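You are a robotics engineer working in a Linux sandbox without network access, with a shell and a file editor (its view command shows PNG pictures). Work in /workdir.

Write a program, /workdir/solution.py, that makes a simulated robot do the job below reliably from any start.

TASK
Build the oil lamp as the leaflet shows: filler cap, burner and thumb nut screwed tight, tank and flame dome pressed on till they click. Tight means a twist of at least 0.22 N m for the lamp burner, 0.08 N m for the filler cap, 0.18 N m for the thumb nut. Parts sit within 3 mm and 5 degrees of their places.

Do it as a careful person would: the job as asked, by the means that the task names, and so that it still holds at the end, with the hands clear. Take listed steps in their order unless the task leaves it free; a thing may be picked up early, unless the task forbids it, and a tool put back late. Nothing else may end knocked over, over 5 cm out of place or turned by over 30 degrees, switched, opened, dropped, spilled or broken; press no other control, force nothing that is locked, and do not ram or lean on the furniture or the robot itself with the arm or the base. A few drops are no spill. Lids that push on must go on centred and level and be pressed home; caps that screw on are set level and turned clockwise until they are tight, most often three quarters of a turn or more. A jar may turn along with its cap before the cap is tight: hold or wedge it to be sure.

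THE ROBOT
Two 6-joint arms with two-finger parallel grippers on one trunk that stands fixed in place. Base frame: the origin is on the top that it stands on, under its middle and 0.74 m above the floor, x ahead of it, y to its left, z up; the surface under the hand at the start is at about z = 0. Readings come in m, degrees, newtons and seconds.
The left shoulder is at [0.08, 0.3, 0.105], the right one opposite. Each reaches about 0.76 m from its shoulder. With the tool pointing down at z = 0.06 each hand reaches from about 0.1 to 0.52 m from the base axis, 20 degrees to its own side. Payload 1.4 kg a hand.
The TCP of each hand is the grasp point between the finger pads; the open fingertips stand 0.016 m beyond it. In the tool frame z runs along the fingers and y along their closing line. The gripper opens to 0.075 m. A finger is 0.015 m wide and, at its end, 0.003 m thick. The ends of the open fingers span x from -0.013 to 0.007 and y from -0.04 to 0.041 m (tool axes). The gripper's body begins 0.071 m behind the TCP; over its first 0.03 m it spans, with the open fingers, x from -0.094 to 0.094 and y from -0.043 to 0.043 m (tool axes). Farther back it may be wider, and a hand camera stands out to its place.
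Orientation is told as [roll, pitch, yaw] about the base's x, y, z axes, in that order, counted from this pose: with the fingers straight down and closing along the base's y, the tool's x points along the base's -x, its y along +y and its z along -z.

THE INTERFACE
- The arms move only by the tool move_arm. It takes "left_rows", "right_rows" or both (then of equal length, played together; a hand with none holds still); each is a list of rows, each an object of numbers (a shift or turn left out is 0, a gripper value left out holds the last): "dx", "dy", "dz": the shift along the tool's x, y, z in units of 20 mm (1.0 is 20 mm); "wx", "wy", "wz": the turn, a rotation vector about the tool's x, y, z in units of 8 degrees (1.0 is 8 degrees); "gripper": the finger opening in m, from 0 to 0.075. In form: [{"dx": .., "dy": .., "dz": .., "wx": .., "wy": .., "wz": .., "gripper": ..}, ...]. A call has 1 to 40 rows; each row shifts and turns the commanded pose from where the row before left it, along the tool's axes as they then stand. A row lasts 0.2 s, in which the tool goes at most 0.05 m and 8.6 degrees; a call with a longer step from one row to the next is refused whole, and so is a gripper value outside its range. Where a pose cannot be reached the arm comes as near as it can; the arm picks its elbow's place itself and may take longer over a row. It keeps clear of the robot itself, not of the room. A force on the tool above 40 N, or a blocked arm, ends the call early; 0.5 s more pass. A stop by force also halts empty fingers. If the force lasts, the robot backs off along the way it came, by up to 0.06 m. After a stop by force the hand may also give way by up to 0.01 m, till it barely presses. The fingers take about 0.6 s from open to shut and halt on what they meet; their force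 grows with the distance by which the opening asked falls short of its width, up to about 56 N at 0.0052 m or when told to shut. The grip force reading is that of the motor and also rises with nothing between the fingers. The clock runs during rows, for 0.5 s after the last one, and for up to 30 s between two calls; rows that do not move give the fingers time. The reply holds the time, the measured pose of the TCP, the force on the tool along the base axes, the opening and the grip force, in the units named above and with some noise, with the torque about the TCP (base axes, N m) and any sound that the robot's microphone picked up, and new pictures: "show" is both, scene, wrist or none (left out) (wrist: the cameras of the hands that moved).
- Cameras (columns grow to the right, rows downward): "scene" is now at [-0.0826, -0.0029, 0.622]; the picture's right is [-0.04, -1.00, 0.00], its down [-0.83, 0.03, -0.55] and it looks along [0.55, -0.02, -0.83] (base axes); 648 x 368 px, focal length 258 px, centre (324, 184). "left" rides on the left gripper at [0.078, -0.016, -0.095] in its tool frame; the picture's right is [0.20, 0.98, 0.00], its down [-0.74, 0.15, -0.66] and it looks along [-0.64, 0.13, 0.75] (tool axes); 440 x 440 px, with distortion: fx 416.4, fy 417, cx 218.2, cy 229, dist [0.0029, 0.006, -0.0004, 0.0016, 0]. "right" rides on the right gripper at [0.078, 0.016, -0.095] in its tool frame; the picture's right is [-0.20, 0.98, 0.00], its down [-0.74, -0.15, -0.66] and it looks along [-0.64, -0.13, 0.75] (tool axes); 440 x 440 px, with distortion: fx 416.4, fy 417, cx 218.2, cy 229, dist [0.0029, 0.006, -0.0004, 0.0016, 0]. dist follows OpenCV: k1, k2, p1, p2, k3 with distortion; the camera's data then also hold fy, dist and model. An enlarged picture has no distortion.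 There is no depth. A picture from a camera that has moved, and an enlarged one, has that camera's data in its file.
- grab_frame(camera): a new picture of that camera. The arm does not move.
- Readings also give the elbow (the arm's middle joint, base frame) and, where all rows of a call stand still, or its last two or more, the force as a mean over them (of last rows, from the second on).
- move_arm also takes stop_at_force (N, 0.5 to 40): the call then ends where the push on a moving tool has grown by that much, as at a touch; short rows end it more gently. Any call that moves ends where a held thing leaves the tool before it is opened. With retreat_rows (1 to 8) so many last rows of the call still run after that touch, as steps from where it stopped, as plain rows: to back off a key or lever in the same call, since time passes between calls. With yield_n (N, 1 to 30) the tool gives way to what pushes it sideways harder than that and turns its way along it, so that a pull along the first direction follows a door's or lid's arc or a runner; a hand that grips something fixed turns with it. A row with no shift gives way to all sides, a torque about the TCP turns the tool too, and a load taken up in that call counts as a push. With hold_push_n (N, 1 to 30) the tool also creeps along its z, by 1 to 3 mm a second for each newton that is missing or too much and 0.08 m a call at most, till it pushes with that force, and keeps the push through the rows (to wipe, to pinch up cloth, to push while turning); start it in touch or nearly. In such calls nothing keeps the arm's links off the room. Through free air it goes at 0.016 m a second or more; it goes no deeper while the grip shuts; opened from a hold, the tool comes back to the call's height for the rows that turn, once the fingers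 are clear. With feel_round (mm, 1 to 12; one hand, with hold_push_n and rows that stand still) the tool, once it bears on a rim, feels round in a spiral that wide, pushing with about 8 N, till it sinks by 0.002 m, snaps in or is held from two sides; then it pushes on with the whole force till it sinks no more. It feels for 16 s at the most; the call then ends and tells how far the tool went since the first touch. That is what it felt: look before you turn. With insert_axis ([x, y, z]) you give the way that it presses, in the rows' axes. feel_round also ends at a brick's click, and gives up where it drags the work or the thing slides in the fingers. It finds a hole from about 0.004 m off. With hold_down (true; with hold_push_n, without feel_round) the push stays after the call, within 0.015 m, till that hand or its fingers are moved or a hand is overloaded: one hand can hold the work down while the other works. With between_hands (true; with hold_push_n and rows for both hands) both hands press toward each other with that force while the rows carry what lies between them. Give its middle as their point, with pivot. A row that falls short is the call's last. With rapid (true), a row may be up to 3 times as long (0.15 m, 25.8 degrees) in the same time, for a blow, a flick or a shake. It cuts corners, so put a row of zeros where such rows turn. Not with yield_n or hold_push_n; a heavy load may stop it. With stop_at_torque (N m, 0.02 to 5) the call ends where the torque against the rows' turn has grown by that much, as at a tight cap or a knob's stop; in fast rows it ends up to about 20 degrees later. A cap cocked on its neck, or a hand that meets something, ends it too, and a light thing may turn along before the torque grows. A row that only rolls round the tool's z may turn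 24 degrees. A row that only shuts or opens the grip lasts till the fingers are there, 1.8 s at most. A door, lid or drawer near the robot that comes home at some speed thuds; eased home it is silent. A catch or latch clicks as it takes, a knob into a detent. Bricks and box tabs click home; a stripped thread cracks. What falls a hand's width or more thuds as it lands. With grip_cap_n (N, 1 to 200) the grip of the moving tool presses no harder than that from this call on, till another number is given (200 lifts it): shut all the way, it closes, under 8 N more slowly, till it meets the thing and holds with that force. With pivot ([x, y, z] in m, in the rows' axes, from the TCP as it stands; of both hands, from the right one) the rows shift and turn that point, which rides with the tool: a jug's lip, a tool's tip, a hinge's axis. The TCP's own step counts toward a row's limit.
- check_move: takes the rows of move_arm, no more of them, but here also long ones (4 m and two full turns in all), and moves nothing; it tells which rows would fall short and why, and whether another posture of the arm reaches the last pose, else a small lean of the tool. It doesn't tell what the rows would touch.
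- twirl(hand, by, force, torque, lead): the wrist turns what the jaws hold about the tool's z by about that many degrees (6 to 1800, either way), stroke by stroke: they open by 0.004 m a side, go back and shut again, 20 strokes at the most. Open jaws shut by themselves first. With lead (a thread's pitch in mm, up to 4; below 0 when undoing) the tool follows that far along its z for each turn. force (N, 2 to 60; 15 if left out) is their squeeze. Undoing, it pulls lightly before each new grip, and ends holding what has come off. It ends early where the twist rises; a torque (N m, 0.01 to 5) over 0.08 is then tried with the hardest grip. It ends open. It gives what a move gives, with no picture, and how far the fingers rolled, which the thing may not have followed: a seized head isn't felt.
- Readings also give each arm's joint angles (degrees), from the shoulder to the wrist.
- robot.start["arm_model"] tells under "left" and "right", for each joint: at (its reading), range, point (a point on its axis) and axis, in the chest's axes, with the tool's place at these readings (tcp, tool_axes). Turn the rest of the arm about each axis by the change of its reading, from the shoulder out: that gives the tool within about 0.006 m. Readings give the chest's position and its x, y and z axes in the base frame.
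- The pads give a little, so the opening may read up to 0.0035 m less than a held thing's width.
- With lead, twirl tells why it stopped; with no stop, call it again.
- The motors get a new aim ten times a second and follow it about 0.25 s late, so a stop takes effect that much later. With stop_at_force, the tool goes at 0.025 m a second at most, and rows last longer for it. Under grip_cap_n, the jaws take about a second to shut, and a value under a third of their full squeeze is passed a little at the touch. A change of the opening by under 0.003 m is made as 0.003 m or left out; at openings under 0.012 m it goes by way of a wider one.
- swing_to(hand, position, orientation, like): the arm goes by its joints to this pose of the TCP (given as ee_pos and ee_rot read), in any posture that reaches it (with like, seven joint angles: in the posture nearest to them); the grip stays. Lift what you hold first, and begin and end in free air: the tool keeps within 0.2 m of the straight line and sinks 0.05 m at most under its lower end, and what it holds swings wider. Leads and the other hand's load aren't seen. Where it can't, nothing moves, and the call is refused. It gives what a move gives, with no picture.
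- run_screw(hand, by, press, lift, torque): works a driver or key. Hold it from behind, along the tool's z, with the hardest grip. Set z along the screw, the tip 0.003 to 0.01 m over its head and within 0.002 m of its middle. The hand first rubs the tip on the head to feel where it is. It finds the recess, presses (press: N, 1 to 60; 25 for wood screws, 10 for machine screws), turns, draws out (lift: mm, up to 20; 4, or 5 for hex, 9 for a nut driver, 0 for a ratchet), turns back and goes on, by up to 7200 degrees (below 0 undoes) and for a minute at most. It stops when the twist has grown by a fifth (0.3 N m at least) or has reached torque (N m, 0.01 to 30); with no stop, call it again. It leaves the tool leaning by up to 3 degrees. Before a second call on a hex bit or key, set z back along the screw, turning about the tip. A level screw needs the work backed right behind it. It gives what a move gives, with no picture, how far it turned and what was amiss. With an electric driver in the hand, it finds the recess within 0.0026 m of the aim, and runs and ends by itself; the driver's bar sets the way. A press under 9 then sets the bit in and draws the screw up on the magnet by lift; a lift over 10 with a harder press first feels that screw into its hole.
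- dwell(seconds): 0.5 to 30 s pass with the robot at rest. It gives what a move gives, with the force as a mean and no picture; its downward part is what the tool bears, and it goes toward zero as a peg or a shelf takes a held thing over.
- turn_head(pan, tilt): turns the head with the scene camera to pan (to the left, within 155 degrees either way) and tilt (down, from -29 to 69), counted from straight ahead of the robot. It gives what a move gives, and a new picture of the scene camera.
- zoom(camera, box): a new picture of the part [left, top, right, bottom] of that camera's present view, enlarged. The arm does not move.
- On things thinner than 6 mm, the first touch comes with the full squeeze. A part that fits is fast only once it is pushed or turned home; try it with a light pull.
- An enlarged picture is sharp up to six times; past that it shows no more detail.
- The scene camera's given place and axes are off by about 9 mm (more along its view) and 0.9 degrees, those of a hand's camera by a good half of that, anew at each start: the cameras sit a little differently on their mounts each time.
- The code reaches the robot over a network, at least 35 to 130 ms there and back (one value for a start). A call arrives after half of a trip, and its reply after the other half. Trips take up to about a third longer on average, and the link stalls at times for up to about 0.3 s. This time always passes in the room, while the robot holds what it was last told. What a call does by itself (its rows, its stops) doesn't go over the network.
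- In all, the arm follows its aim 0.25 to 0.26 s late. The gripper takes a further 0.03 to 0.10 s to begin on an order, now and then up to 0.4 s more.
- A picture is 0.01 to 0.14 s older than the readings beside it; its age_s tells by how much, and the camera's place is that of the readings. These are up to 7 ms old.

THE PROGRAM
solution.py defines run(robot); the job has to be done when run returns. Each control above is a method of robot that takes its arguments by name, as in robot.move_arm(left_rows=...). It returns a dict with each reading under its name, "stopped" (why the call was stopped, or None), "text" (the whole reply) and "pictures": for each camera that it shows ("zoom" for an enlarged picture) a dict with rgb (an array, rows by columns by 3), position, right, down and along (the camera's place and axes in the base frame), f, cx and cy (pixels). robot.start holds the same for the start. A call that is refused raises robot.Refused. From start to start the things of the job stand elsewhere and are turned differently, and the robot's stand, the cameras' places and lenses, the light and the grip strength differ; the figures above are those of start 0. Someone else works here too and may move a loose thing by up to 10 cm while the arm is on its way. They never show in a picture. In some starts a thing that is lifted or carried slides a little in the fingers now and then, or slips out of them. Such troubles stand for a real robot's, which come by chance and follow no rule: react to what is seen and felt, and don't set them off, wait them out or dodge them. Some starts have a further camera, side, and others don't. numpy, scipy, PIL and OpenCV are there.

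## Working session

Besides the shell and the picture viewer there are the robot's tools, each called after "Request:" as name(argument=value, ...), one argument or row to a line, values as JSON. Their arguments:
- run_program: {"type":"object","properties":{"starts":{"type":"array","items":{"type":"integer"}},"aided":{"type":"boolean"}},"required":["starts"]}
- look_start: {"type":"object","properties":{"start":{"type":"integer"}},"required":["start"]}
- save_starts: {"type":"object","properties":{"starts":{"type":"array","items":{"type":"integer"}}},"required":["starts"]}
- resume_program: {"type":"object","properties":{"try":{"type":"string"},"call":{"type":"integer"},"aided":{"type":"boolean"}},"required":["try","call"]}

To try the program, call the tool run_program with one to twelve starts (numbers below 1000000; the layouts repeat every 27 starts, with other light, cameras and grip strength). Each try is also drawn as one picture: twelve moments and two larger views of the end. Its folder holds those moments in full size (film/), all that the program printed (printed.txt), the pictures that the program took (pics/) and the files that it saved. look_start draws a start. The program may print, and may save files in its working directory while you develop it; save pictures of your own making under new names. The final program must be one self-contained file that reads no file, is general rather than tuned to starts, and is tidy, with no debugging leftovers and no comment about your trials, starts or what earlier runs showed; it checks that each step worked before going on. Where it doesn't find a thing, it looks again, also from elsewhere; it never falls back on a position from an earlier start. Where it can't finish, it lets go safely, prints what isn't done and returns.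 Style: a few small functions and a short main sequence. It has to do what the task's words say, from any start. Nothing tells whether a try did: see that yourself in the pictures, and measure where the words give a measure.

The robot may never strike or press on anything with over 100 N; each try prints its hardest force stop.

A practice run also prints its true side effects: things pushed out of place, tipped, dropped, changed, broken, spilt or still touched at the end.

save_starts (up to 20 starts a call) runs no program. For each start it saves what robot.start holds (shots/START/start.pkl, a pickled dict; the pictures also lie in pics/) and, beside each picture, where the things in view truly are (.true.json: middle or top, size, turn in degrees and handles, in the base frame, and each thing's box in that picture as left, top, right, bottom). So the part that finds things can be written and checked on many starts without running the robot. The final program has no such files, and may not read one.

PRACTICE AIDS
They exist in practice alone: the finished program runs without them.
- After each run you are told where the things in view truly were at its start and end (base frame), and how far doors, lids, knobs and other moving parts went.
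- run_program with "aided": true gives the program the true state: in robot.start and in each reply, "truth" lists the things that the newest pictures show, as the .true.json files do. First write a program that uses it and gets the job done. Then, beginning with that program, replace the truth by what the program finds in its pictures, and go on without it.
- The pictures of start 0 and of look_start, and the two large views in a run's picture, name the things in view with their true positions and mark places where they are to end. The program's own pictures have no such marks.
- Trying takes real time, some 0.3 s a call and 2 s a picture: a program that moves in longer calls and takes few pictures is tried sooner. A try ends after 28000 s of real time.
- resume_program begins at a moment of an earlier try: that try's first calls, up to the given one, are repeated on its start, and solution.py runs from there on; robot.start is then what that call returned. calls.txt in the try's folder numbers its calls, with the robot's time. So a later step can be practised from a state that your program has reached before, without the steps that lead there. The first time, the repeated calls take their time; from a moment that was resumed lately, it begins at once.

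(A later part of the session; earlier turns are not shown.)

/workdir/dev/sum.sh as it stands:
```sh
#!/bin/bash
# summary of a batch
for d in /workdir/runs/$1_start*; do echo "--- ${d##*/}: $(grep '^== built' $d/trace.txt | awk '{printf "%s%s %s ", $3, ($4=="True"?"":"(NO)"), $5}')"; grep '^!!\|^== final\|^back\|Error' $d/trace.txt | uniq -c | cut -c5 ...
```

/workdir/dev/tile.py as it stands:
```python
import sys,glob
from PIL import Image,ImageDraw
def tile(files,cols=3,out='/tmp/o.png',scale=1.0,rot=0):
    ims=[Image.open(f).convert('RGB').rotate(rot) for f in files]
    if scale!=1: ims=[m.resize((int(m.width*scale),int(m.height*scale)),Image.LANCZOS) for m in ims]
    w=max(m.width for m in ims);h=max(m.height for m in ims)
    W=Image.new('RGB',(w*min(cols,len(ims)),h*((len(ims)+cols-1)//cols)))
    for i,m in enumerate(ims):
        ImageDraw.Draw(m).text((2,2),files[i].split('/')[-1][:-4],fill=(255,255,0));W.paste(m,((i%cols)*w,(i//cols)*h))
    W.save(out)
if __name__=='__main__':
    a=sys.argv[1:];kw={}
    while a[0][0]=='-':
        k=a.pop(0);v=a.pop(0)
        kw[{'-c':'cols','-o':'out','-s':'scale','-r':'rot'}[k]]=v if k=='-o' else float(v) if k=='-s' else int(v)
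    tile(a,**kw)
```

Request:
run_program(
  starts=[78,79,80,81,82,83,85],
  aided=true,
)

```text
start 78: the program ran to its end; ended at 1185 s after 787 calls; force stops 0; side effects: none; picture: runs/035_start78/film.png
truly, at the start (base frame, m): lamp stand middle [0.277, 0.041, 0.106], turned -161.0 degrees; cork washer middle [0.405, 0.225, 0.02], turned -90.0 degrees; lamp wick middle [0.405, 0.295, 0.06], turned -90.0 degrees; chimney collar middle [0.17, -0.307, 0.01], turned -144.0 degrees; glass chimney middle [0.478, -0.237, 0.08], turned 118.0 degrees; tin reflector middle [0.478, 0.333, 0.016], turned 72.0 degrees; oil tank middle [0.245, 0.329, 0.033], turned 54.0 degrees; lamp burner middle [0.376, -0.443, 0.022], turned -43.0 degrees; flame dome middle [0.198, -0.157, 0.02], turned 27.0 degrees; filler cap middle [0.242, -0.269, 0.008], turned -171.0 degrees; thumb nut middle [0.446, 0.084, 0.007], turned -66.0 degrees; leaflet middle [0.655, -0.182, 0.133], turned -93.0 degrees
truly, at the end (base frame, m): lamp stand middle [0.276, -0.011, 0.106], turned -127.0 degrees; cork washer middle [0.321, 0.501, 0.002], turned 66.0 degrees; lamp wick middle [0.405, 0.295, 0.06], turned -90.0 degrees; chimney collar middle [0.17, -0.307, 0.01], turned -144.0 degrees; glass chimney middle [0.478, -0.237, 0.08], turned 118.0 degrees; tin reflector middle [0.478, 0.333, 0.016], turned 72.0 degrees; oil tank middle [0.245, 0.329, 0.033], turned 54.0 degrees; lamp burner middle [0.376, -0.443, 0.022], turned -43.0 degrees; flame dome middle [0.198, -0.157, 0.02], turned 27.0 degrees; filler cap middle [0.242, -0.269, 0.008], turned -171.0 degrees; thumb nut middle [0.277, 0.021, 0.017], turned 11.0 degrees

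start 79: the program ran to its end; ended at 1860 s after 929 calls; force stops 0; side effects: none; picture: runs/035_start79/film.png
truly, at the start (base frame, m): lamp stand middle [0.353, -0.29, 0.106], turned -58.0 degrees; cork washer middle [0.403, -0.062, 0.016], turned -87.0 degrees; lamp wick middle [0.405, -0.005, 0.06], turned -90.0 degrees; chimney collar middle [0.085, -0.457, 0.01], turned 21.0 degrees; glass chimney middle [0.38, -0.681, 0.08], turned -1.0 degrees; tin reflector middle [0.455, 0.128, 0.016], turned -163.0 degrees; oil tank middle [0.133, -0.034, 0.033], turned 176.0 degrees; lamp burner middle [0.321, -0.545, 0.022], turned -134.0 degrees; flame dome middle [0.295, -0.633, 0.02], turned 155.0 degrees; filler cap middle [0.514, -0.61, 0.008], turned 64.0 degrees; thumb nut middle [0.271, -0.107, 0.007], turned -118.0 degrees
truly, at the end (base frame, m): lamp stand middle [0.21, -0.018, 0.106], turned -116.0 degrees; cork washer middle [0.403, -0.062, 0.016], turned -87.0 degrees; lamp wick middle [0.405, -0.005, 0.06], turned -90.0 degrees; chimney collar middle [0.085, -0.457, 0.01], turned 21.0 degrees; tin reflector middle [0.455, 0.128, 0.016], turned -163.0 degrees; oil tank middle [0.38, 0.316, 0.033], turned 4.0 degrees; lamp burner middle [0.321, -0.545, 0.022], turned -134.0 degrees; flame dome middle [0.295, -0.633, 0.02], turned 155.0 degrees; thumb nut middle [0.737, -0.086, 0.013], turned -21.0 degrees

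start 80: the program ran to its end; ended at 1018 s after 615 calls; force stops 0; side effects: none; picture: runs/035_start80/film.png
truly, at the start (base frame, m): lamp stand middle [0.315, -0.025, 0.106], turned -11.0 degrees; cork washer middle [0.355, 0.175, 0.02], turned -90.0 degrees; lamp wick middle [0.355, 0.245, 0.06], turned -90.0 degrees; chimney collar middle [0.281, -0.338, 0.01], turned 172.0 degrees; glass chimney middle [0.426, -0.425, 0.08], turned 3.0 degrees; tin reflector middle [0.463, 0.371, 0.016], turned -93.0 degrees; oil tank middle [0.134, 0.092, 0.033], turned -158.0 degrees; lamp burner middle [0.241, -0.204, 0.022], turned -63.0 degrees; flame dome middle [0.35, -0.396, 0.02], turned 96.0 degrees; thumb nut middle [0.497, 0.081, 0.007], turned -149.0 degrees; leaflet middle [0.591, -0.168, 0.133], turned -91.0 degrees
truly, at the end (base frame, m): lamp stand middle [0.288, -0.03, 0.106], turned -110.0 degrees; cork washer middle [0.355, 0.175, 0.02], turned -90.0 degrees; lamp wick middle [0.355, 0.245, 0.06], turned -90.0 degrees; chimney collar middle [0.281, -0.338, 0.01], turned 172.0 degrees; glass chimney middle [0.426, -0.425, 0.08], turned 3.0 degrees; tin reflector middle [0.463, 0.371, 0.016], turned -93.0 degrees; oil tank middle [0.134, 0.092, 0.033], turned -158.0 degrees; lamp burner middle [0.241, -0.204, 0.022], turned -63.0 degrees; flame dome middle [0.35, -0.396, 0.02], turned 96.0 degrees; filler cap middle [0.176, -0.388, 0.008], turned -143.0 degrees; thumb nut middle [0.257, 0.006, 0.017], turned -179.0 degrees

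start 81: the program ran to its end; ended at 1413 s after 954 calls; force stops 0; side effects: none; picture: runs/035_start81/film.png
truly, at the start (base frame, m): lamp stand middle [0.389, -0.005, 0.106], turned -11.0 degrees; cork washer middle [0.405, 0.225, 0.02], turned -90.0 degrees; lamp wick middle [0.405, 0.295, 0.06], turned -90.0 degrees; chimney collar middle [0.193, 0.055, 0.01], turned -116.0 degrees; glass chimney middle [0.216, -0.06, 0.08], turned 164.0 degrees; tin reflector middle [0.374, 0.407, 0.023], turned 147.0 degrees; oil tank middle [0.27, 0.184, 0.033], turned 6.0 degrees; lamp burner middle [0.249, -0.242, 0.022], turned -96.0 degrees; flame dome middle [0.455, -0.312, 0.02], turned -34.0 degrees; filler cap middle [0.434, -0.158, 0.008], turned 110.0 degrees; thumb nut middle [0.094, -0.18, 0.007], turned -178.0 degrees; leaflet middle [0.609, -0.151, 0.133], turned -90.0 degrees
truly, at the end (base frame, m): lamp stand middle [0.301, -0.048, 0.106], turned -112.0 degrees; cork washer middle [0.278, -0.021, 0.062], turned -117.0 degrees; lamp wick middle [0.453, 0.325, 0.025], turned -43.0 degrees; chimney collar middle [0.193, 0.055, 0.01], turned -116.0 degrees; glass chimney middle [0.354, -0.442, 0.08], turned -178.0 degrees; tin reflector middle [0.374, 0.407, 0.023], turned 147.0 degrees; oil tank middle [0.272, -0.036, 0.043], turned -113.0 degrees; lamp burner middle [0.279, -0.021, 0.086], turned -5.0 degrees; flame dome middle [0.455, -0.312, 0.02], turned -34.0 degrees; filler cap middle [0.434, -0.158, 0.008], turned 110.0 degrees; thumb nut middle [0.094, -0.18, 0.007], turned -178.0 degrees

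start 82: the program ran to its end; ended at 1440 s after 984 calls; force stops 0; side effects: none; picture: runs/035_start82/film.png
truly, at the start (base frame, m): lamp stand middle [0.329, 0.144, 0.106], turned -13.0 degrees; cork washer middle [0.405, 0.325, 0.02], turned -90.0 degrees; lamp wick middle [0.405, 0.395, 0.06], turned -90.0 degrees; chimney collar middle [0.145, -0.099, 0.01], turned 32.0 degrees; glass chimney middle [0.427, -0.177, 0.08], turned -145.0 degrees; oil tank middle [0.22, 0.34, 0.033], turned 53.0 degrees; lamp burner middle [0.402, -0.04, 0.022], turned 106.0 degrees; flame dome middle [0.374, -0.284, 0.02], turned 78.0 degrees; filler cap middle [0.317, -0.052, 0.008], turned 79.0 degrees; thumb nut middle [0.234, -0.178, 0.007], turned 35.0 degrees; leaflet middle [0.609, -0.153, 0.133], turned -91.0 degrees
truly, at the end (base frame, m): lamp stand middle [0.263, 0.014, 0.106], turned -112.0 degrees; cork washer middle [0.24, 0.041, 0.062], turned -118.0 degrees; lamp wick middle [0.241, 0.04, 0.066], turned -106.0 degrees; chimney collar middle [0.145, -0.099, 0.01], turned 32.0 degrees; glass chimney middle [0.387, -0.419, 0.08], turned -154.0 degrees; tin reflector middle [0.406, 0.583, 0.016], turned -36.0 degrees; oil tank middle [0.234, 0.026, 0.043], turned -112.0 degrees; lamp burner middle [0.24, 0.04, 0.086], turned 122.0 degrees; flame dome middle [0.374, -0.284, 0.02], turned 78.0 degrees; filler cap middle [0.326, -0.154, 0.008], turned -133.0 degrees; thumb nut middle [0.234, -0.178, 0.007], turned 35.0 degrees

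start 83: the program ran to its end; ended at 1953 s after 886 calls; force stops 0; side effects: none; picture: runs/035_start83/film.png
truly, at the start (base frame, m): lamp stand middle [0.365, -0.037, 0.106], turned -52.0 degrees; cork washer middle [0.269, 0.092, 0.02], turned -45.0 degrees; lamp wick middle [0.219, 0.141, 0.06], turned -45.0 degrees; chimney collar middle [0.354, -0.394, 0.01], turned 175.0 degrees; glass chimney middle [0.581, -0.312, 0.08], turned 38.0 degrees; tin reflector middle [0.036, 0.168, 0.022], turned 68.0 degrees; oil tank middle [0.145, -0.07, 0.033], turned -112.0 degrees; lamp burner middle [0.509, -0.165, 0.022], turned 37.0 degrees; flame dome middle [0.254, -0.14, 0.02], turned -83.0 degrees; filler cap middle [0.248, -0.223, 0.008], turned -128.0 degrees; thumb nut middle [0.545, -0.239, 0.007], turned -78.0 degrees; leaflet middle [0.642, 0.047, 0.133], turned -43.0 degrees
truly, at the end (base frame, m): lamp stand middle [0.299, -0.102, 0.106], turned -115.0 degrees; cork washer middle [0.269, 0.092, 0.02], turned -45.0 degrees; lamp wick middle [0.219, 0.141, 0.06], turned -45.0 degrees; chimney collar middle [0.354, -0.394, 0.01], turned 175.0 degrees; glass chimney middle [0.581, -0.312, 0.08], turned 38.0 degrees; tin reflector middle [0.036, 0.168, 0.022], turned 68.0 degrees; oil tank middle [0.492, 0.322, 0.035], turned -92.0 degrees; lamp burner middle [0.509, -0.165, 0.022], turned 37.0 degrees; flame dome middle [0.378, 0.162, 0.02], turned 31.0 degrees; filler cap middle [0.36, -0.29, 0.008], turned 13.0 degrees; thumb nut middle [0.545, -0.239, 0.007], turned -78.0 degrees

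start 85: the program ran to its end; ended at 1429 s after 916 calls; force stops 0; side effects: none; picture: runs/035_start85/film.png
truly, at the start (base frame, m): lamp stand middle [0.396, 0.047, 0.106], turned 74.0 degrees; cork washer middle [0.405, 0.225, 0.02], turned -90.0 degrees; lamp wick middle [0.405, 0.295, 0.06], turned -90.0 degrees; chimney collar middle [0.391, -0.125, 0.01], turned -35.0 degrees; glass chimney middle [0.274, -0.416, 0.08], turned -50.0 degrees; tin reflector middle [0.471, 0.29, 0.016], turned 153.0 degrees; oil tank middle [0.198, 0.207, 0.033], turned 8.0 degrees; lamp burner middle [0.262, -0.198, 0.022], turned 63.0 degrees; flame dome middle [0.435, -0.292, 0.02], turned -20.0 degrees; filler cap middle [0.317, -0.127, 0.008], turned 173.0 degrees; thumb nut middle [0.2, -0.107, 0.007], turned 82.0 degrees; leaflet middle [0.625, -0.097, 0.133], turned -87.0 degrees
truly, at the end (base frame, m): lamp stand middle [0.27, 0.022, 0.106], turned -121.0 degrees; cork washer middle [0.251, 0.052, 0.062], turned 90.0 degrees; lamp wick middle [0.251, 0.05, 0.066], turned 20.0 degrees; chimney collar middle [0.391, -0.125, 0.01], turned -35.0 degrees; glass chimney middle [0.274, -0.416, 0.08], turned -50.0 degrees; tin reflector middle [0.471, 0.29, 0.016], turned 153.0 degrees; oil tank middle [0.243, 0.038, 0.043], turned -121.0 degrees; lamp burner middle [0.251, 0.052, 0.086], turned 24.0 degrees; flame dome middle [0.435, -0.292, 0.02], turned -20.0 degrees; filler cap middle [0.317, -0.127, 0.008], turned 173.0 degrees; thumb nut middle [0.2, -0.107, 0.007], turned 82.0 degrees
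```

```bash
cd /workdir; bash dev/sum.sh 035 | cut -c1-150
```

```text
--- 035_start78: nut(NO) t1160 
  1 !! injected at [349.9  -7.5 251.8] lean 3
  1 !! nut: dropped
  2 !! nut: the left arm was stopped: stopped in row 3 (left hand): the force on the tool changed by as much as was asked; the commanded pose now lies
  1 !! nut: the left arm was stopped: stopped in row 4 (left hand): the force on the tool changed by as much as was asked; the commanded pose now lies
  1 !! nut: the left arm was stopped: stopped in row 3 (left hand): the force on the tool changed by as much as was asked; the commanded pose now lies
  1 !! nut: the left arm was stopped: stopped in row 4 (left hand): the force on the tool changed by as much as was asked; the commanded pose now lies
  1 !! injected at [350.3 203.  406. ] lean 50
  1 !! nut: dropped
  2 !! nut: the nut is not where it was
  1 !! nut: the nut lies the other way up
  1 !! injected at [264.6   4.8 124.9] lean 61
  1 !! nut: dropped
  6 !! nut: no way to move the nut
  1 !! nut: not done: tank, cap, washer, burner, wick, collar, dome, reflector, nut, chimney
  1 == final 
--- 035_start79: 
  1 !! injected at [385.6 169.5 106.3] lean 7
  1 !! nut: dropped
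  1 !! injected at [256.4  18.3 248.9] lean 45
  1 !! nut: dropped
  2 !! nut: the nut is not where it was
  1 !! nut: no way to move the nut
  1 !! injected at [334.4  57.5 166.6] lean 60
  1 !! nut: dropped
  2 !! nut: the nut is not to be seen
  1 !! OVERTIME
--- 035_start80: nut(NO) t993 
  1 !! injected at [385.6 -25.2 262.3] lean 7
  1 !! nut: dropped
  1 !! nut: the nut lies the other way up
  1 !! injected at [ 391.8 -108.   158.6] lean 3
  1 !! nut: dropped
  1 !! injected at [357.9 -38.7 237.3] lean 1
  1 !! nut: dropped
 14 !! nut: no way to move the nut
  1 !! nut: not done: tank, cap, washer, burner, wick, collar, dome, reflector, nut, chimney
  1 == final 
--- 035_start81: tank t333 washer t408 burner t658 wick(NO) t1399 
  1 !! injected at [270.3  44.9  55.4] lean 3
  1 !! tank: dropped
  1 !! injected at [400.2 290.1  49.5] lean 1
  1 !! wick: dropped
  1 !! wick: the wick is not where it was
  6 !! wick: no way to move the wick
  2 !! wick: the wick is not where it was
  1 !! wick: the right hand has no proper grip
  1 !! wick: the wick is not where it was
  2 !! wick: no way to move the wick
  3 !! wick: the wick is not where it was
  3 !! wick: no way to move the wick
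  1 !! wick: not done: cap, wick, collar, dome, reflector, nut, chimney
  1 == final tank 0.5/-0.1/0.2 washer 1.3/0.2/0.1 burner 0.5/0.2/0.5
--- 035_start82: tank t298 washer t365 burner t607 wick t1420 
  1 !! injected at [246.7  45.1 133.3] lean 1
  1 !! wick: dropped
  1 !! wick: the wick is not where it was
  1 !! wick: no way to move the wick
  1 !! wick: the wick is not where it was
  3 !! wick: no way to move the wick
  1 !! wick: the right arm was stopped: stopped in row 6 (right hand): the force on the tool changed by as much as was asked; the commanded pose now l
  1 !! wick: the wick is not where it was
  3 !! wick: no way to move the wick
  1 !! wick: the left hand has no proper grip
  1 !! wick: the wick is not where it was
  1 !! injected at [307.   39.7 109.3] lean 63
  1 !! wick: dropped
  1 !! wick: not done: cap, collar, dome, reflector, nut, chimney
  1 == final tank 0.5/0.4/0.3 washer 0.5/0.2/0.3 burner 0.7/0.4/0.2 wick 1.4/0.1/0.8
--- 035_start83: 
  1 !! tank: the tank is not where it was
  1 !! injected at [433.3 292.2 202.6] lean 29
  1 !! tank: dropped
  1 !! tank: the tank is not to be seen
  1 !! tank: the tank is not where it was
  1 !! tank: the tank is not to be seen
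  1 !! tank: no way to move the tank
  1 !! tank: the tank is not to be seen
  1 !! OVERTIME
--- 035_start85: tank t285 washer t351 burner t592 wick t1405 
  1 !! injected at [250.   29.9  50.8] lean 1
  1 !! tank: dropped
  1 !! injected at [356.2 110.4 108.6] lean 2
  1 !! wick: dropped
  3 !! wick: the wick is not where it was
  1 !! wick: no way to move the wick
  2 !! wick: the wick is not where it was
  1 !! wick: no way to move the wick
  1 !! wick: a pose is out of reach
  5 !! wick: the wick is not where it was
  1 !! injected at [359.4 108.5  43.1] lean 86
  1 !! wick: dropped
  1 !! wick: not done: cap, collar, dome, reflector, nut, chimney
  1 == final tank 0.8/0.2/0.2 washer 0.3/0.3/0.8 burner 0.4/0.6/0.2 wick 0.4/-0.4/0.2
```

```bash
cd /workdir/runs; show(){ awk -v n="$2" '/injected/{c++} c>=n' $1/trace.txt | grep -v "^#\| ask \|bearings\|  < \|survey" | sed 's/fingers [0-9.\/]*, //; s/(real.*//' | cut -c1-130 | head -${3:-60}; echo -----; }; show 035_start78 1 130 | grep -v "^> recover\|^> mount"
```

```text
!! injected at [349.9  -7.5 251.8] lean 3
!! nut: dropped
  find nut True 1.3s
  find nut True 7.1s
  #130 review gone [] nut [-1,-2,-1]
  over? nut False L3 true tilt 0
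> take nut left w26 f16 t40 a0 
  #144 look L: nut 0.58/2.8, stand 0.66/1.3, cap 0.61/1.8, collar 0.50/0.7, dome 0.84/0.5 
  over? nut False L2 true tilt 0
  #147 look L: nut 0.76/1.5, stand 0.69/0.6, cap 0.57/0.3, burner 0.85/0.4, collar 0.48/0.1, dome 0.83/0.2 
  over? nut False L2 true tilt 0
!! nut: the left arm was stopped: stopped in row 3 (left hand): the force on the tool changed by as much as was asked; the command
  find nut True 5.2s
  #172 review gone [] nut [0,-4,0] L3
  over? nut False L4 true tilt 0
> take nut left w26 f16 t40 a0 
  #189 look L: nut 0.58/1.1, stand 0.77/0.4, cap 0.66/0.7, collar 0.46/0.3, dome 0.85/0.0 
  over? nut False L2 true tilt 0
  #192 look L: nut 0.77/0.2, stand 0.72/0.1, burner 0.89/0.8, collar 0.62/0.3, dome 0.87/0.2 
  over? nut False L2 true tilt 0
!! nut: the left arm was stopped: stopped in row 3 (left hand): the force on the tool changed by as much as was asked; the command
  find nut True 7.0s
  #217 review gone [] nut [0,-2,-1]
  over? nut False L2 true tilt 0
> take nut left w26 f18 t45 a0 
  #244 look L: nut 0.75/1.7, stand 0.73/0.7, burner 0.41/1.8, chimney 0.37/0.4 
  over? nut False L1 true tilt 0
  #247 look L: nut 0.71/0.4, stand 0.69/0.1, chimney 0.53/0.4 
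  over? nut False L1 true tilt 0
!! nut: the left arm was stopped: stopped in row 4 (left hand): the force on the tool changed by as much as was asked; the command
  find nut True 7.2s
  #274 review gone [] nut [0,-3,-1]
  over? nut False L1 true tilt 0
> take nut left w26 f16 t40 a0 
  #287 look L: nut 0.75/1.1, stand 0.57/1.0, cap 0.92/1.4, collar 0.61/0.2, dome 0.84/0.4 
  over? nut False L2 true tilt 0
  #290 look L: nut 0.75/0.7, stand 0.71/0.1, cap 0.59/0.3, collar 0.57/0.1, dome 0.80/0.2 
  over? nut False L2 true tilt 0
!! nut: the left arm was stopped: stopped in row 3 (left hand): the force on the tool changed by as much as was asked; the command
  find nut True 4.2s
  #317 review gone [] nut [0,-3,-1]
  over? nut False L2 true tilt 0
> take nut left w26 f18 t45 a0 
  #331 look L: nut 0.74/1.6, stand 0.69/0.6, burner 0.41/1.1, chimney 0.42/0.6 
  over? nut False L1 true tilt 0
  #334 look L: nut 0.75/0.2, stand 0.68/0.2, chimney 0.49/0.4 
  over? nut False L1 true tilt 0
!! nut: the left arm was stopped: stopped in row 4 (left hand): the force on the tool changed by as much as was asked; the command
  find nut True 4.8s
  #362 review gone [] nut [-1,-2,-1]
  over? nut False L1 true tilt 0
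> take nut left w26 f16 t45 a0 
  #376 look L: nut 0.78/0.7, stand 0.71/0.4, cap 0.58/1.2, collar 0.52/0.3, dome 0.81/0.3 
  over? nut False L1 true tilt 0
  #379 look L: nut 0.78/0.2, stand 0.70/0.1, cap 0.59/0.4, burner 0.67/1.2, collar 0.47/0.5, dome 0.88/0.1 
  over? nut False L1 true tilt 0
  #390 look L: nut 0.65/0.8, stand 0.83/1.0, burner 0.42/1.2, collar 0.47/0.4, dome 0.73/0.2 
!! injected at [350.3 203.  406. ] lean 50
!! nut: dropped
  find nut False 5.3s
  find nut True 7.8s
  #414 review gone [] nut [3,-2,-4] L11
  find nut True 5.1s
  #420 review gone [] nut [0,-4,-1] L76
  over? nut False L77 true tilt 157
> take nut right w26 f18 t-40 a0 
  #436 look R: washer 0.64/2.0, reflector 0.57/1.3 MISS nut
  find nut True 8.3s
!! nut: the nut is not where it was
  find nut True 6.8s
  #459 review gone [] nut [4,-10,1] L93
  over? nut False L94 true tilt 157
> make_room nut 
> set_aside washer 
> take washer left w50 f22 t5 a0 
  #464 look L: washer 0.74/3.0, rack 0.54/0.5 
  #466 look L: washer 0.73/0.4, rack 0.62/0.2 
  #472 look L: washer 0.66/0.4 
> lay_down left 
  #476 look L: washer 0.73/0.0 
> let_go left 
  #483 look L: washer 0.83/0.8 
  find nut True 7.8s
  #487 review gone [] nut [6,-4,0] L87
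  over? nut False L88 true tilt 157
> take nut left w26 f16 t-55 a0 
  #496 look L: fingers 0.68/0.0 MISS nut
  find nut True 11.3s
!! nut: the nut is not where it was
  find nut False 10.9s
  #518 review gone ['nut'] nut ?
  over? nut False L16 true tilt 157
> take nut right w26 f7 t35 a0 
  #540 look R: nut 0.48/0.7, tank 0.60/0.4 
  over? nut True L157 true tilt 157
!! nut: the nut lies the other way up
  find nut True 11.3s
  #562 review gone [] nut [4,-2,-3] L16
  over? nut True L159 true tilt 157
> make_room nut 
> set_aside nut 
> take nut left w26 f13 t150 a0 
  #592 look L: nut 0.66/5.0, rack 0.38/2.5 
  over? nut False L156 true tilt 157
  #595 look L: nut 0.73/0.9, rack 0.51/0.6 
  over? nut False L156 true tilt 157
  #603 look L: nut 0.66/0.5, rack 0.46/1.3 
> lay_down left 
  #607 look L: nut 0.70/0.3, stand 0.40/3.3, burner 0.60/0.8, collar 0.48/0.6, dome 0.58/0.5, chimney 0.46/0.1 
-----
```

```bash
cd /workdir; sed -n 40,72p src/d_arm.py; cd runs; grep -n -A6 "#147 look\|#247 look" 035_start78/trace.txt | sed 's/ M \[[^]]*\]//' | cut -c1-170; cd 035_start78;  ls v7*review* v7*survey* | tail -3;  ls ../035_start80/v6*review* ../035_start80/v5*review* | tail -3; python3 ../../dev/tile.py -c 3 -s 1 -o /tmp/w/a.jpg v147.jpg $(ls v7*review* | tail -1) $(ls ../035_start80/v[56]*review* | tail -1)
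```

```text
            self.balls = np.vstack([np.c_[points, np.zeros(50)], self.balls])
        tips = np.pad(self.balls[:, 3] < 0.006, (0, 2 + len(LINK_BALLS)))
        fingers = np.arange(len(tips)) < len(self.balls) - len(BODY_BALLS) - len(STALK_BALLS)
        self.lenient = np.array([(owner in near) & (tips if owner and owner.in_lamp() else fingers) for owner in self.obstacles.owners])
        self.lenient[[owner is world.things["trunk"] for owner in self.obstacles.owners], -len(LINK_BALLS):2 - len(LINK_BALLS)] = True

    def clearance(self, q):
        balls = arm_balls(self.arm.name, q, self.balls)
        at, radii = balls[:, :3], balls[:, 3]
        gaps = self.obstacles.gaps(at) - radii
        others = cdist(at, self.others[:, :3]) - radii[:, None] - self.others[:, 3]
        upper = slice(-len(LINK_BALLS), 3 - len(LINK_BALLS))
        own = cdist(at[:len(self.balls)], at[upper]) - radii[:len(self.balls), None] - radii[upper]
        wrist = length(at[-1, :2] - base_of(self.arm.name)[:2]) - 0.07
        return min(np.where(self.lenient & (gaps > -MM), 1, gaps).min(), others.min() - 0.018, 3 * own.min(), 3 * wrist)

    def ease(self, *poses, scale=1):
        """How easily the tool takes these poses (0 to 15); -inf if it cannot take one."""
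        joints = [joints_for(self.arm.name, T) for T in poses]
        room = min(joint_room(self.arm.readings(q)) for q in joints)
        clearance = min(self.clearance(q) for q in joints) / scale if room > 4 else 0
        return min(clearance / 0.002, 10.0) + min(room / 4, 5.0) if clearance > 0.004 else -np.inf


class Router:
    """Finds a way between two postures that keeps a margin, or less where the ends force it."""

    def __init__(self, room, start, goal, margin):
        self.room, self.ends, self.margin = room, np.array([start, goal]), margin
        self.tight = np.array([room.clearance(q) for q in self.ends]) - 2 * MM

    def reach(self, a, b):
        """The farthest posture on the straight way from a to b."""
133:  #147 look L: fingers 0.73/0.0, nut 0.76/1.5, stand 0.69/0.6, cap 0.57/0.3, burner 0.85/0.4, collar 0.48/0.1, dome 0.83/0.2 
134-  over? nut False L2 true tilt 0
135-#149 t255  L n3 {'stop_at_force': 20} p [357.7   7.8  43.3] F [-2.3  1.4 -0.2] g48.0/0 
136-#150 t257  L n4 {'stop_at_force': 15} p [355.9   3.   34.6] F [-1.4  1.9 -0.2] g48.0/0 stopped in row 3: 
137-!! nut: the left arm was stopped: stopped in row 3 (left hand): the force on the tool changed by as much as was asked; the commanded pose now lies on the row's line, 
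138-> recover (real 378s)
139-#151 t258  L n1  p [355.9   3.1  34.6] F [-0.7  1.3 -0.8] g48.0/0 
--
223:  #247 look L: fingers 0.60/0.0, nut 0.71/0.4, stand 0.69/0.1, chimney 0.53/0.4 
224-  over? nut False L1 true tilt 0
225-#249 t367  L n3 {'stop_at_force': 20} p [351.   13.1  41.6] F [-1.6  1.7  0.1] g48.0/0 
226-#250 t368  L n3 {'stop_at_force': 20} p [350.3  11.5  42.7] F [-0.1  0.2 -0.7] g48.0/0 
227-#251 t369  L n3 {'stop_at_force': 20} p [350.4  11.4  42.8] F [ 0.6 -0.1 -0.4] g48.0/0 
228-#252 t370  L n3 {'stop_at_force': 20} p [347.8  12.8  41.4] F [ 2.3 -0.6 -0.1] g48.0/0 
229-#253 t372  L n4 {'stop_at_force': 15} p [347.    3.4  31.1] F [-1.5 10.5  5.8] g48.0/0 stopped in row 4: 
v755_review.jpg
v774_survey.jpg
v778_review.jpg
../035_start80/v560_review.jpg
../035_start80/v583_review.jpg
../035_start80/v606_review.jpg
```

View /tmp/w/a.jpg

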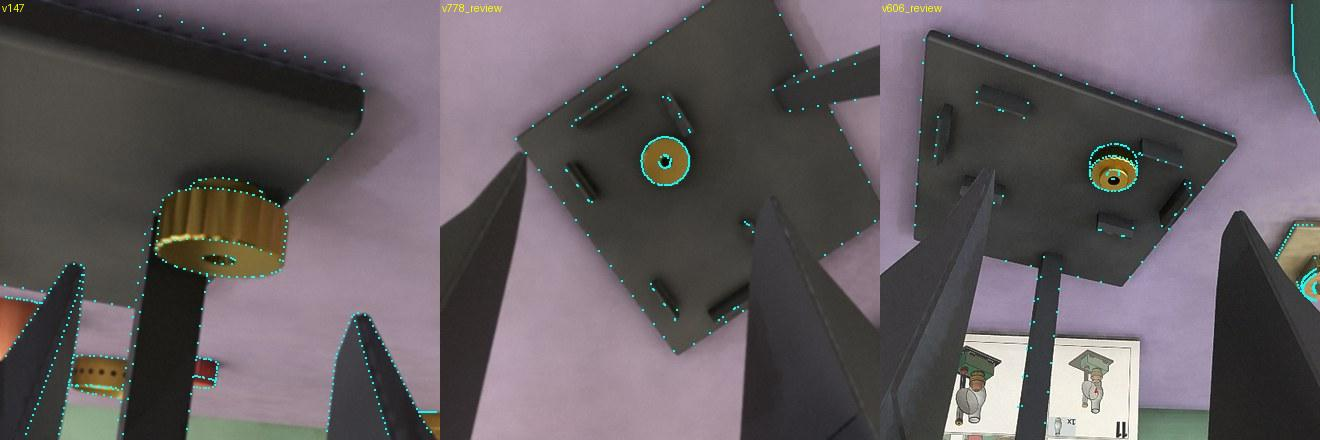

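```bash
cd /workdir/runs; show(){ awk -v n="$2" '/injected/{c++} c>=n' $1/trace.txt | grep -v "^#\| ask \|bearings\|  < \|^> recover\|^> mount\|find wick" | sed 's/fingers [0-9.\/]*, //; s/(real.*//; s/survey.*\(wick [^;]*\).*/survey \1/' | cut -c1-110 | head -${3:-60}; echo -----; }; show 035_start85 2 75; show 035_start82 1 62
```

```text
!! injected at [356.2 110.4 108.6] lean 2
!! wick: dropped
  survey wick [41,-2,-37] L78
  #382 review gone [] wick [20,-31,-34] L81
> take wick right w9 f4 t70 a0 
  #391 look R: stand 0.88/1.1, tank 0.59/0.3 MISS wick
!! wick: the wick is not where it was
  survey wick [41,-2,-37] L78
  #413 review gone [] wick [45,-12,-40] L81
> take wick left w9 f19 t-55 a0 
  #423 look L: wick 0.46/4.4, stand 0.83/0.7, tank 0.93/0.5, reflector 0.74/0.6 
  #425 look L: tank 0.81/0.3, rack 0.39/0.4, reflector 0.51/0.5 MISS wick
!! wick: the wick is not where it was
  survey wick [41,-2,-37] L78
  #447 review gone [] wick [55,-13,-46] L87
> take wick left w9 f5 t90 a0 
  #451 look L: rack 0.81/1.1 MISS wick
!! wick: the wick is not where it was
  survey wick [172,-87,-35] L75
  #473 review gone [] wick [183,-72,-47] L89
> make_room wick 
> set_aside wick 
!! wick: no way to move the wick
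  survey wick [185,-76,-48] L90
  #493 review gone [] wick [179,-212,-39] L79
> take wick right w9 f6 t45 a0 
  #504 look R: collar 0.56/2.0 MISS wick
!! wick: the wick is not where it was
  survey wick [41,-2,-38] L78
  #527 review gone [] wick [133,-24,-48] L90
> make_room wick 
> set_aside wick 
> take wick left w9 f3 t105 a0 
  #555 look L: fingers 0.84/0.0 MISS wick
!! wick: the wick is not where it was
  survey wick [185,-77,-48] L90
  #577 review gone ['wick'] wick ?
  survey wick [172,-72,-48] L89
> make_room wick 
> set_aside wick 
!! wick: no way to move the wick
  survey wick [172,-72,-48] L89
  #607 review gone [] wick [178,-74,-40] L80
> take wick left w9 f7 t85 a0 
  #618 look L: wick 0.38/6.6, collar 0.65/1.1 
  #620 look L: wick 0.53/7.2 
!! wick: a pose is out of reach
  survey wick [182,-84,-48] L90
  #643 review gone [] wick [181,-168,-34] L74
> take wick right w9 f18 t-30 a0 
  #653 look R: reflector 0.66/6.1 MISS wick
!! wick: the wick is not where it was
  survey wick [41,-1,-37] L78
  #674 review gone [] wick [21,-54,-44] L86
> take wick right w9 f6 t50 a0 
  #683 look R: stand 0.59/1.6 MISS wick
!! wick: the wick is not where it was
  survey wick [41,-1,-37] L78
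  #705 review gone [] wick [48,-26,-44] L93
> make_room wick 
> set_aside wick 
> take wick left w9 f3 t100 a0 
  #709 look L: wick 0.45/15.6, stand 0.83/0.7 
  #711 look L: stand 0.93/0.5, rack 0.73/2.3 MISS wick
!! wick: the wick is not where it was
  survey wick [41,-2,-37] L77
  #733 review gone [] wick [28,-41,-43] L84
> take wick left w9 f18 t-45 a0 
  #744 look L: stand 0.60/0.3, tank 0.85/0.3, collar 0.63/0.6 MISS wick
!! wick: the wick is not where it was
  survey wick [41,-2,-37] L78
  #767 review gone [] wick [53,-1,-39] L80
> take wick left w9 f20 t-65 a0 
  #777 look L: stand 0.98/0.6 MISS wick
!! wick: the wick is not where it was
-----
!! injected at [246.7  45.1 133.3] lean 1
!! wick: dropped
  survey wick [180,-155,-6] L85
  #413 review gone [] wick [177,-113,5] L80
> make_room wick 
> set_aside wick 
> take wick left w9 f7 t115 a0 
  #427 look L: dome 0.56/4.0, chimney 0.58/0.4 MISS wick
!! wick: the wick is not where it was
  survey wick [180,-154,-7] L85
  #450 review gone [] wick [195,-174,7] L83
> make_room wick 
> set_aside wick 
!! wick: no way to move the wick
  survey wick [185,-168,1] L87
  #471 review gone [] wick [190,-93,-6] L84
> make_room wick 
> set_aside wick 
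> take wick left w9 f7 t115 a0 
  #493 look L: dome 0.64/1.8, chimney 0.56/0.2 MISS wick
!! wick: the wick is not where it was
  survey wick [182,-189,3] L73
  #515 review gone [] wick [191,-169,-6] L84
> make_room wick 
> set_aside chimney 
> take chimney right w40 f1 t40 a0 
  #523 look R: chimney 0.41/2.8, wick 0.39/5.4 
  #525 look R: chimney 0.39/1.4, wick 0.39/3.3 
  #531 look R: chimney 0.35/0.9, wick 0.44/0.1 
> lay_down right 
  #535 look R: chimney 0.35/0.4 
> let_go right 
  #542 look R: chimney 0.38/3.7 
  #546 review gone [] wick [190,-199,-10] L91
> make_room wick 
> set_aside wick 
!! wick: no way to move the wick
  survey wick [193,-199,-9] L91
  #566 review gone [] wick [191,-190,-10] L90
> make_room wick 
> set_aside wick 
!! wick: no way to move the wick
  survey wick [194,-190,-10] L91
  #587 review gone ['wick'] wick ?
  survey wick [193,-189,-9] L88
> make_room wick 
> set_aside wick 
!! wick: no way to move the wick
  survey wick [191,-188,-7] L86
  #617 review gone ['wick'] wick ?
  survey wick [189,-188,-5] L83
> take wick right w9 f6 t55 a0 
  #634 look R: wick 0.39/10.9, dome 0.97/0.3 
  #636 look R: wick 0.74/3.6 
!! wick: the right arm was stopped: stopped in row 6 (right hand): the force on the tool changed by as much as
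  survey wick [200,-194,-9] L89
  #658 review gone [] wick [183,-214,5] L71
> take wick right w9 f5 t50 a0 
  #667 look R: fingers 0.74/0.1 MISS wick
!! wick: the wick is not where it was
  survey wick [42,414,-7] L86
  #689 review gone ['wick'] wick ?
-----
```

```bash
cd /workdir/runs/035_start85; python3 ../../dev/tile.py -c 4 -s 0.8 -o /tmp/w/a.jpg v382_review.jpg v391.jpg v413_review.jpg v423.jpg v473_review.jpg v493_review.jpg v504.jpg v447_review.jpg ../035_start82/v413_review.jpg ../035_start82/v427.jpg ../035_start82/v450_review.jpg ../035_start82/v471_review.jpg
```

```text
(no output)
```

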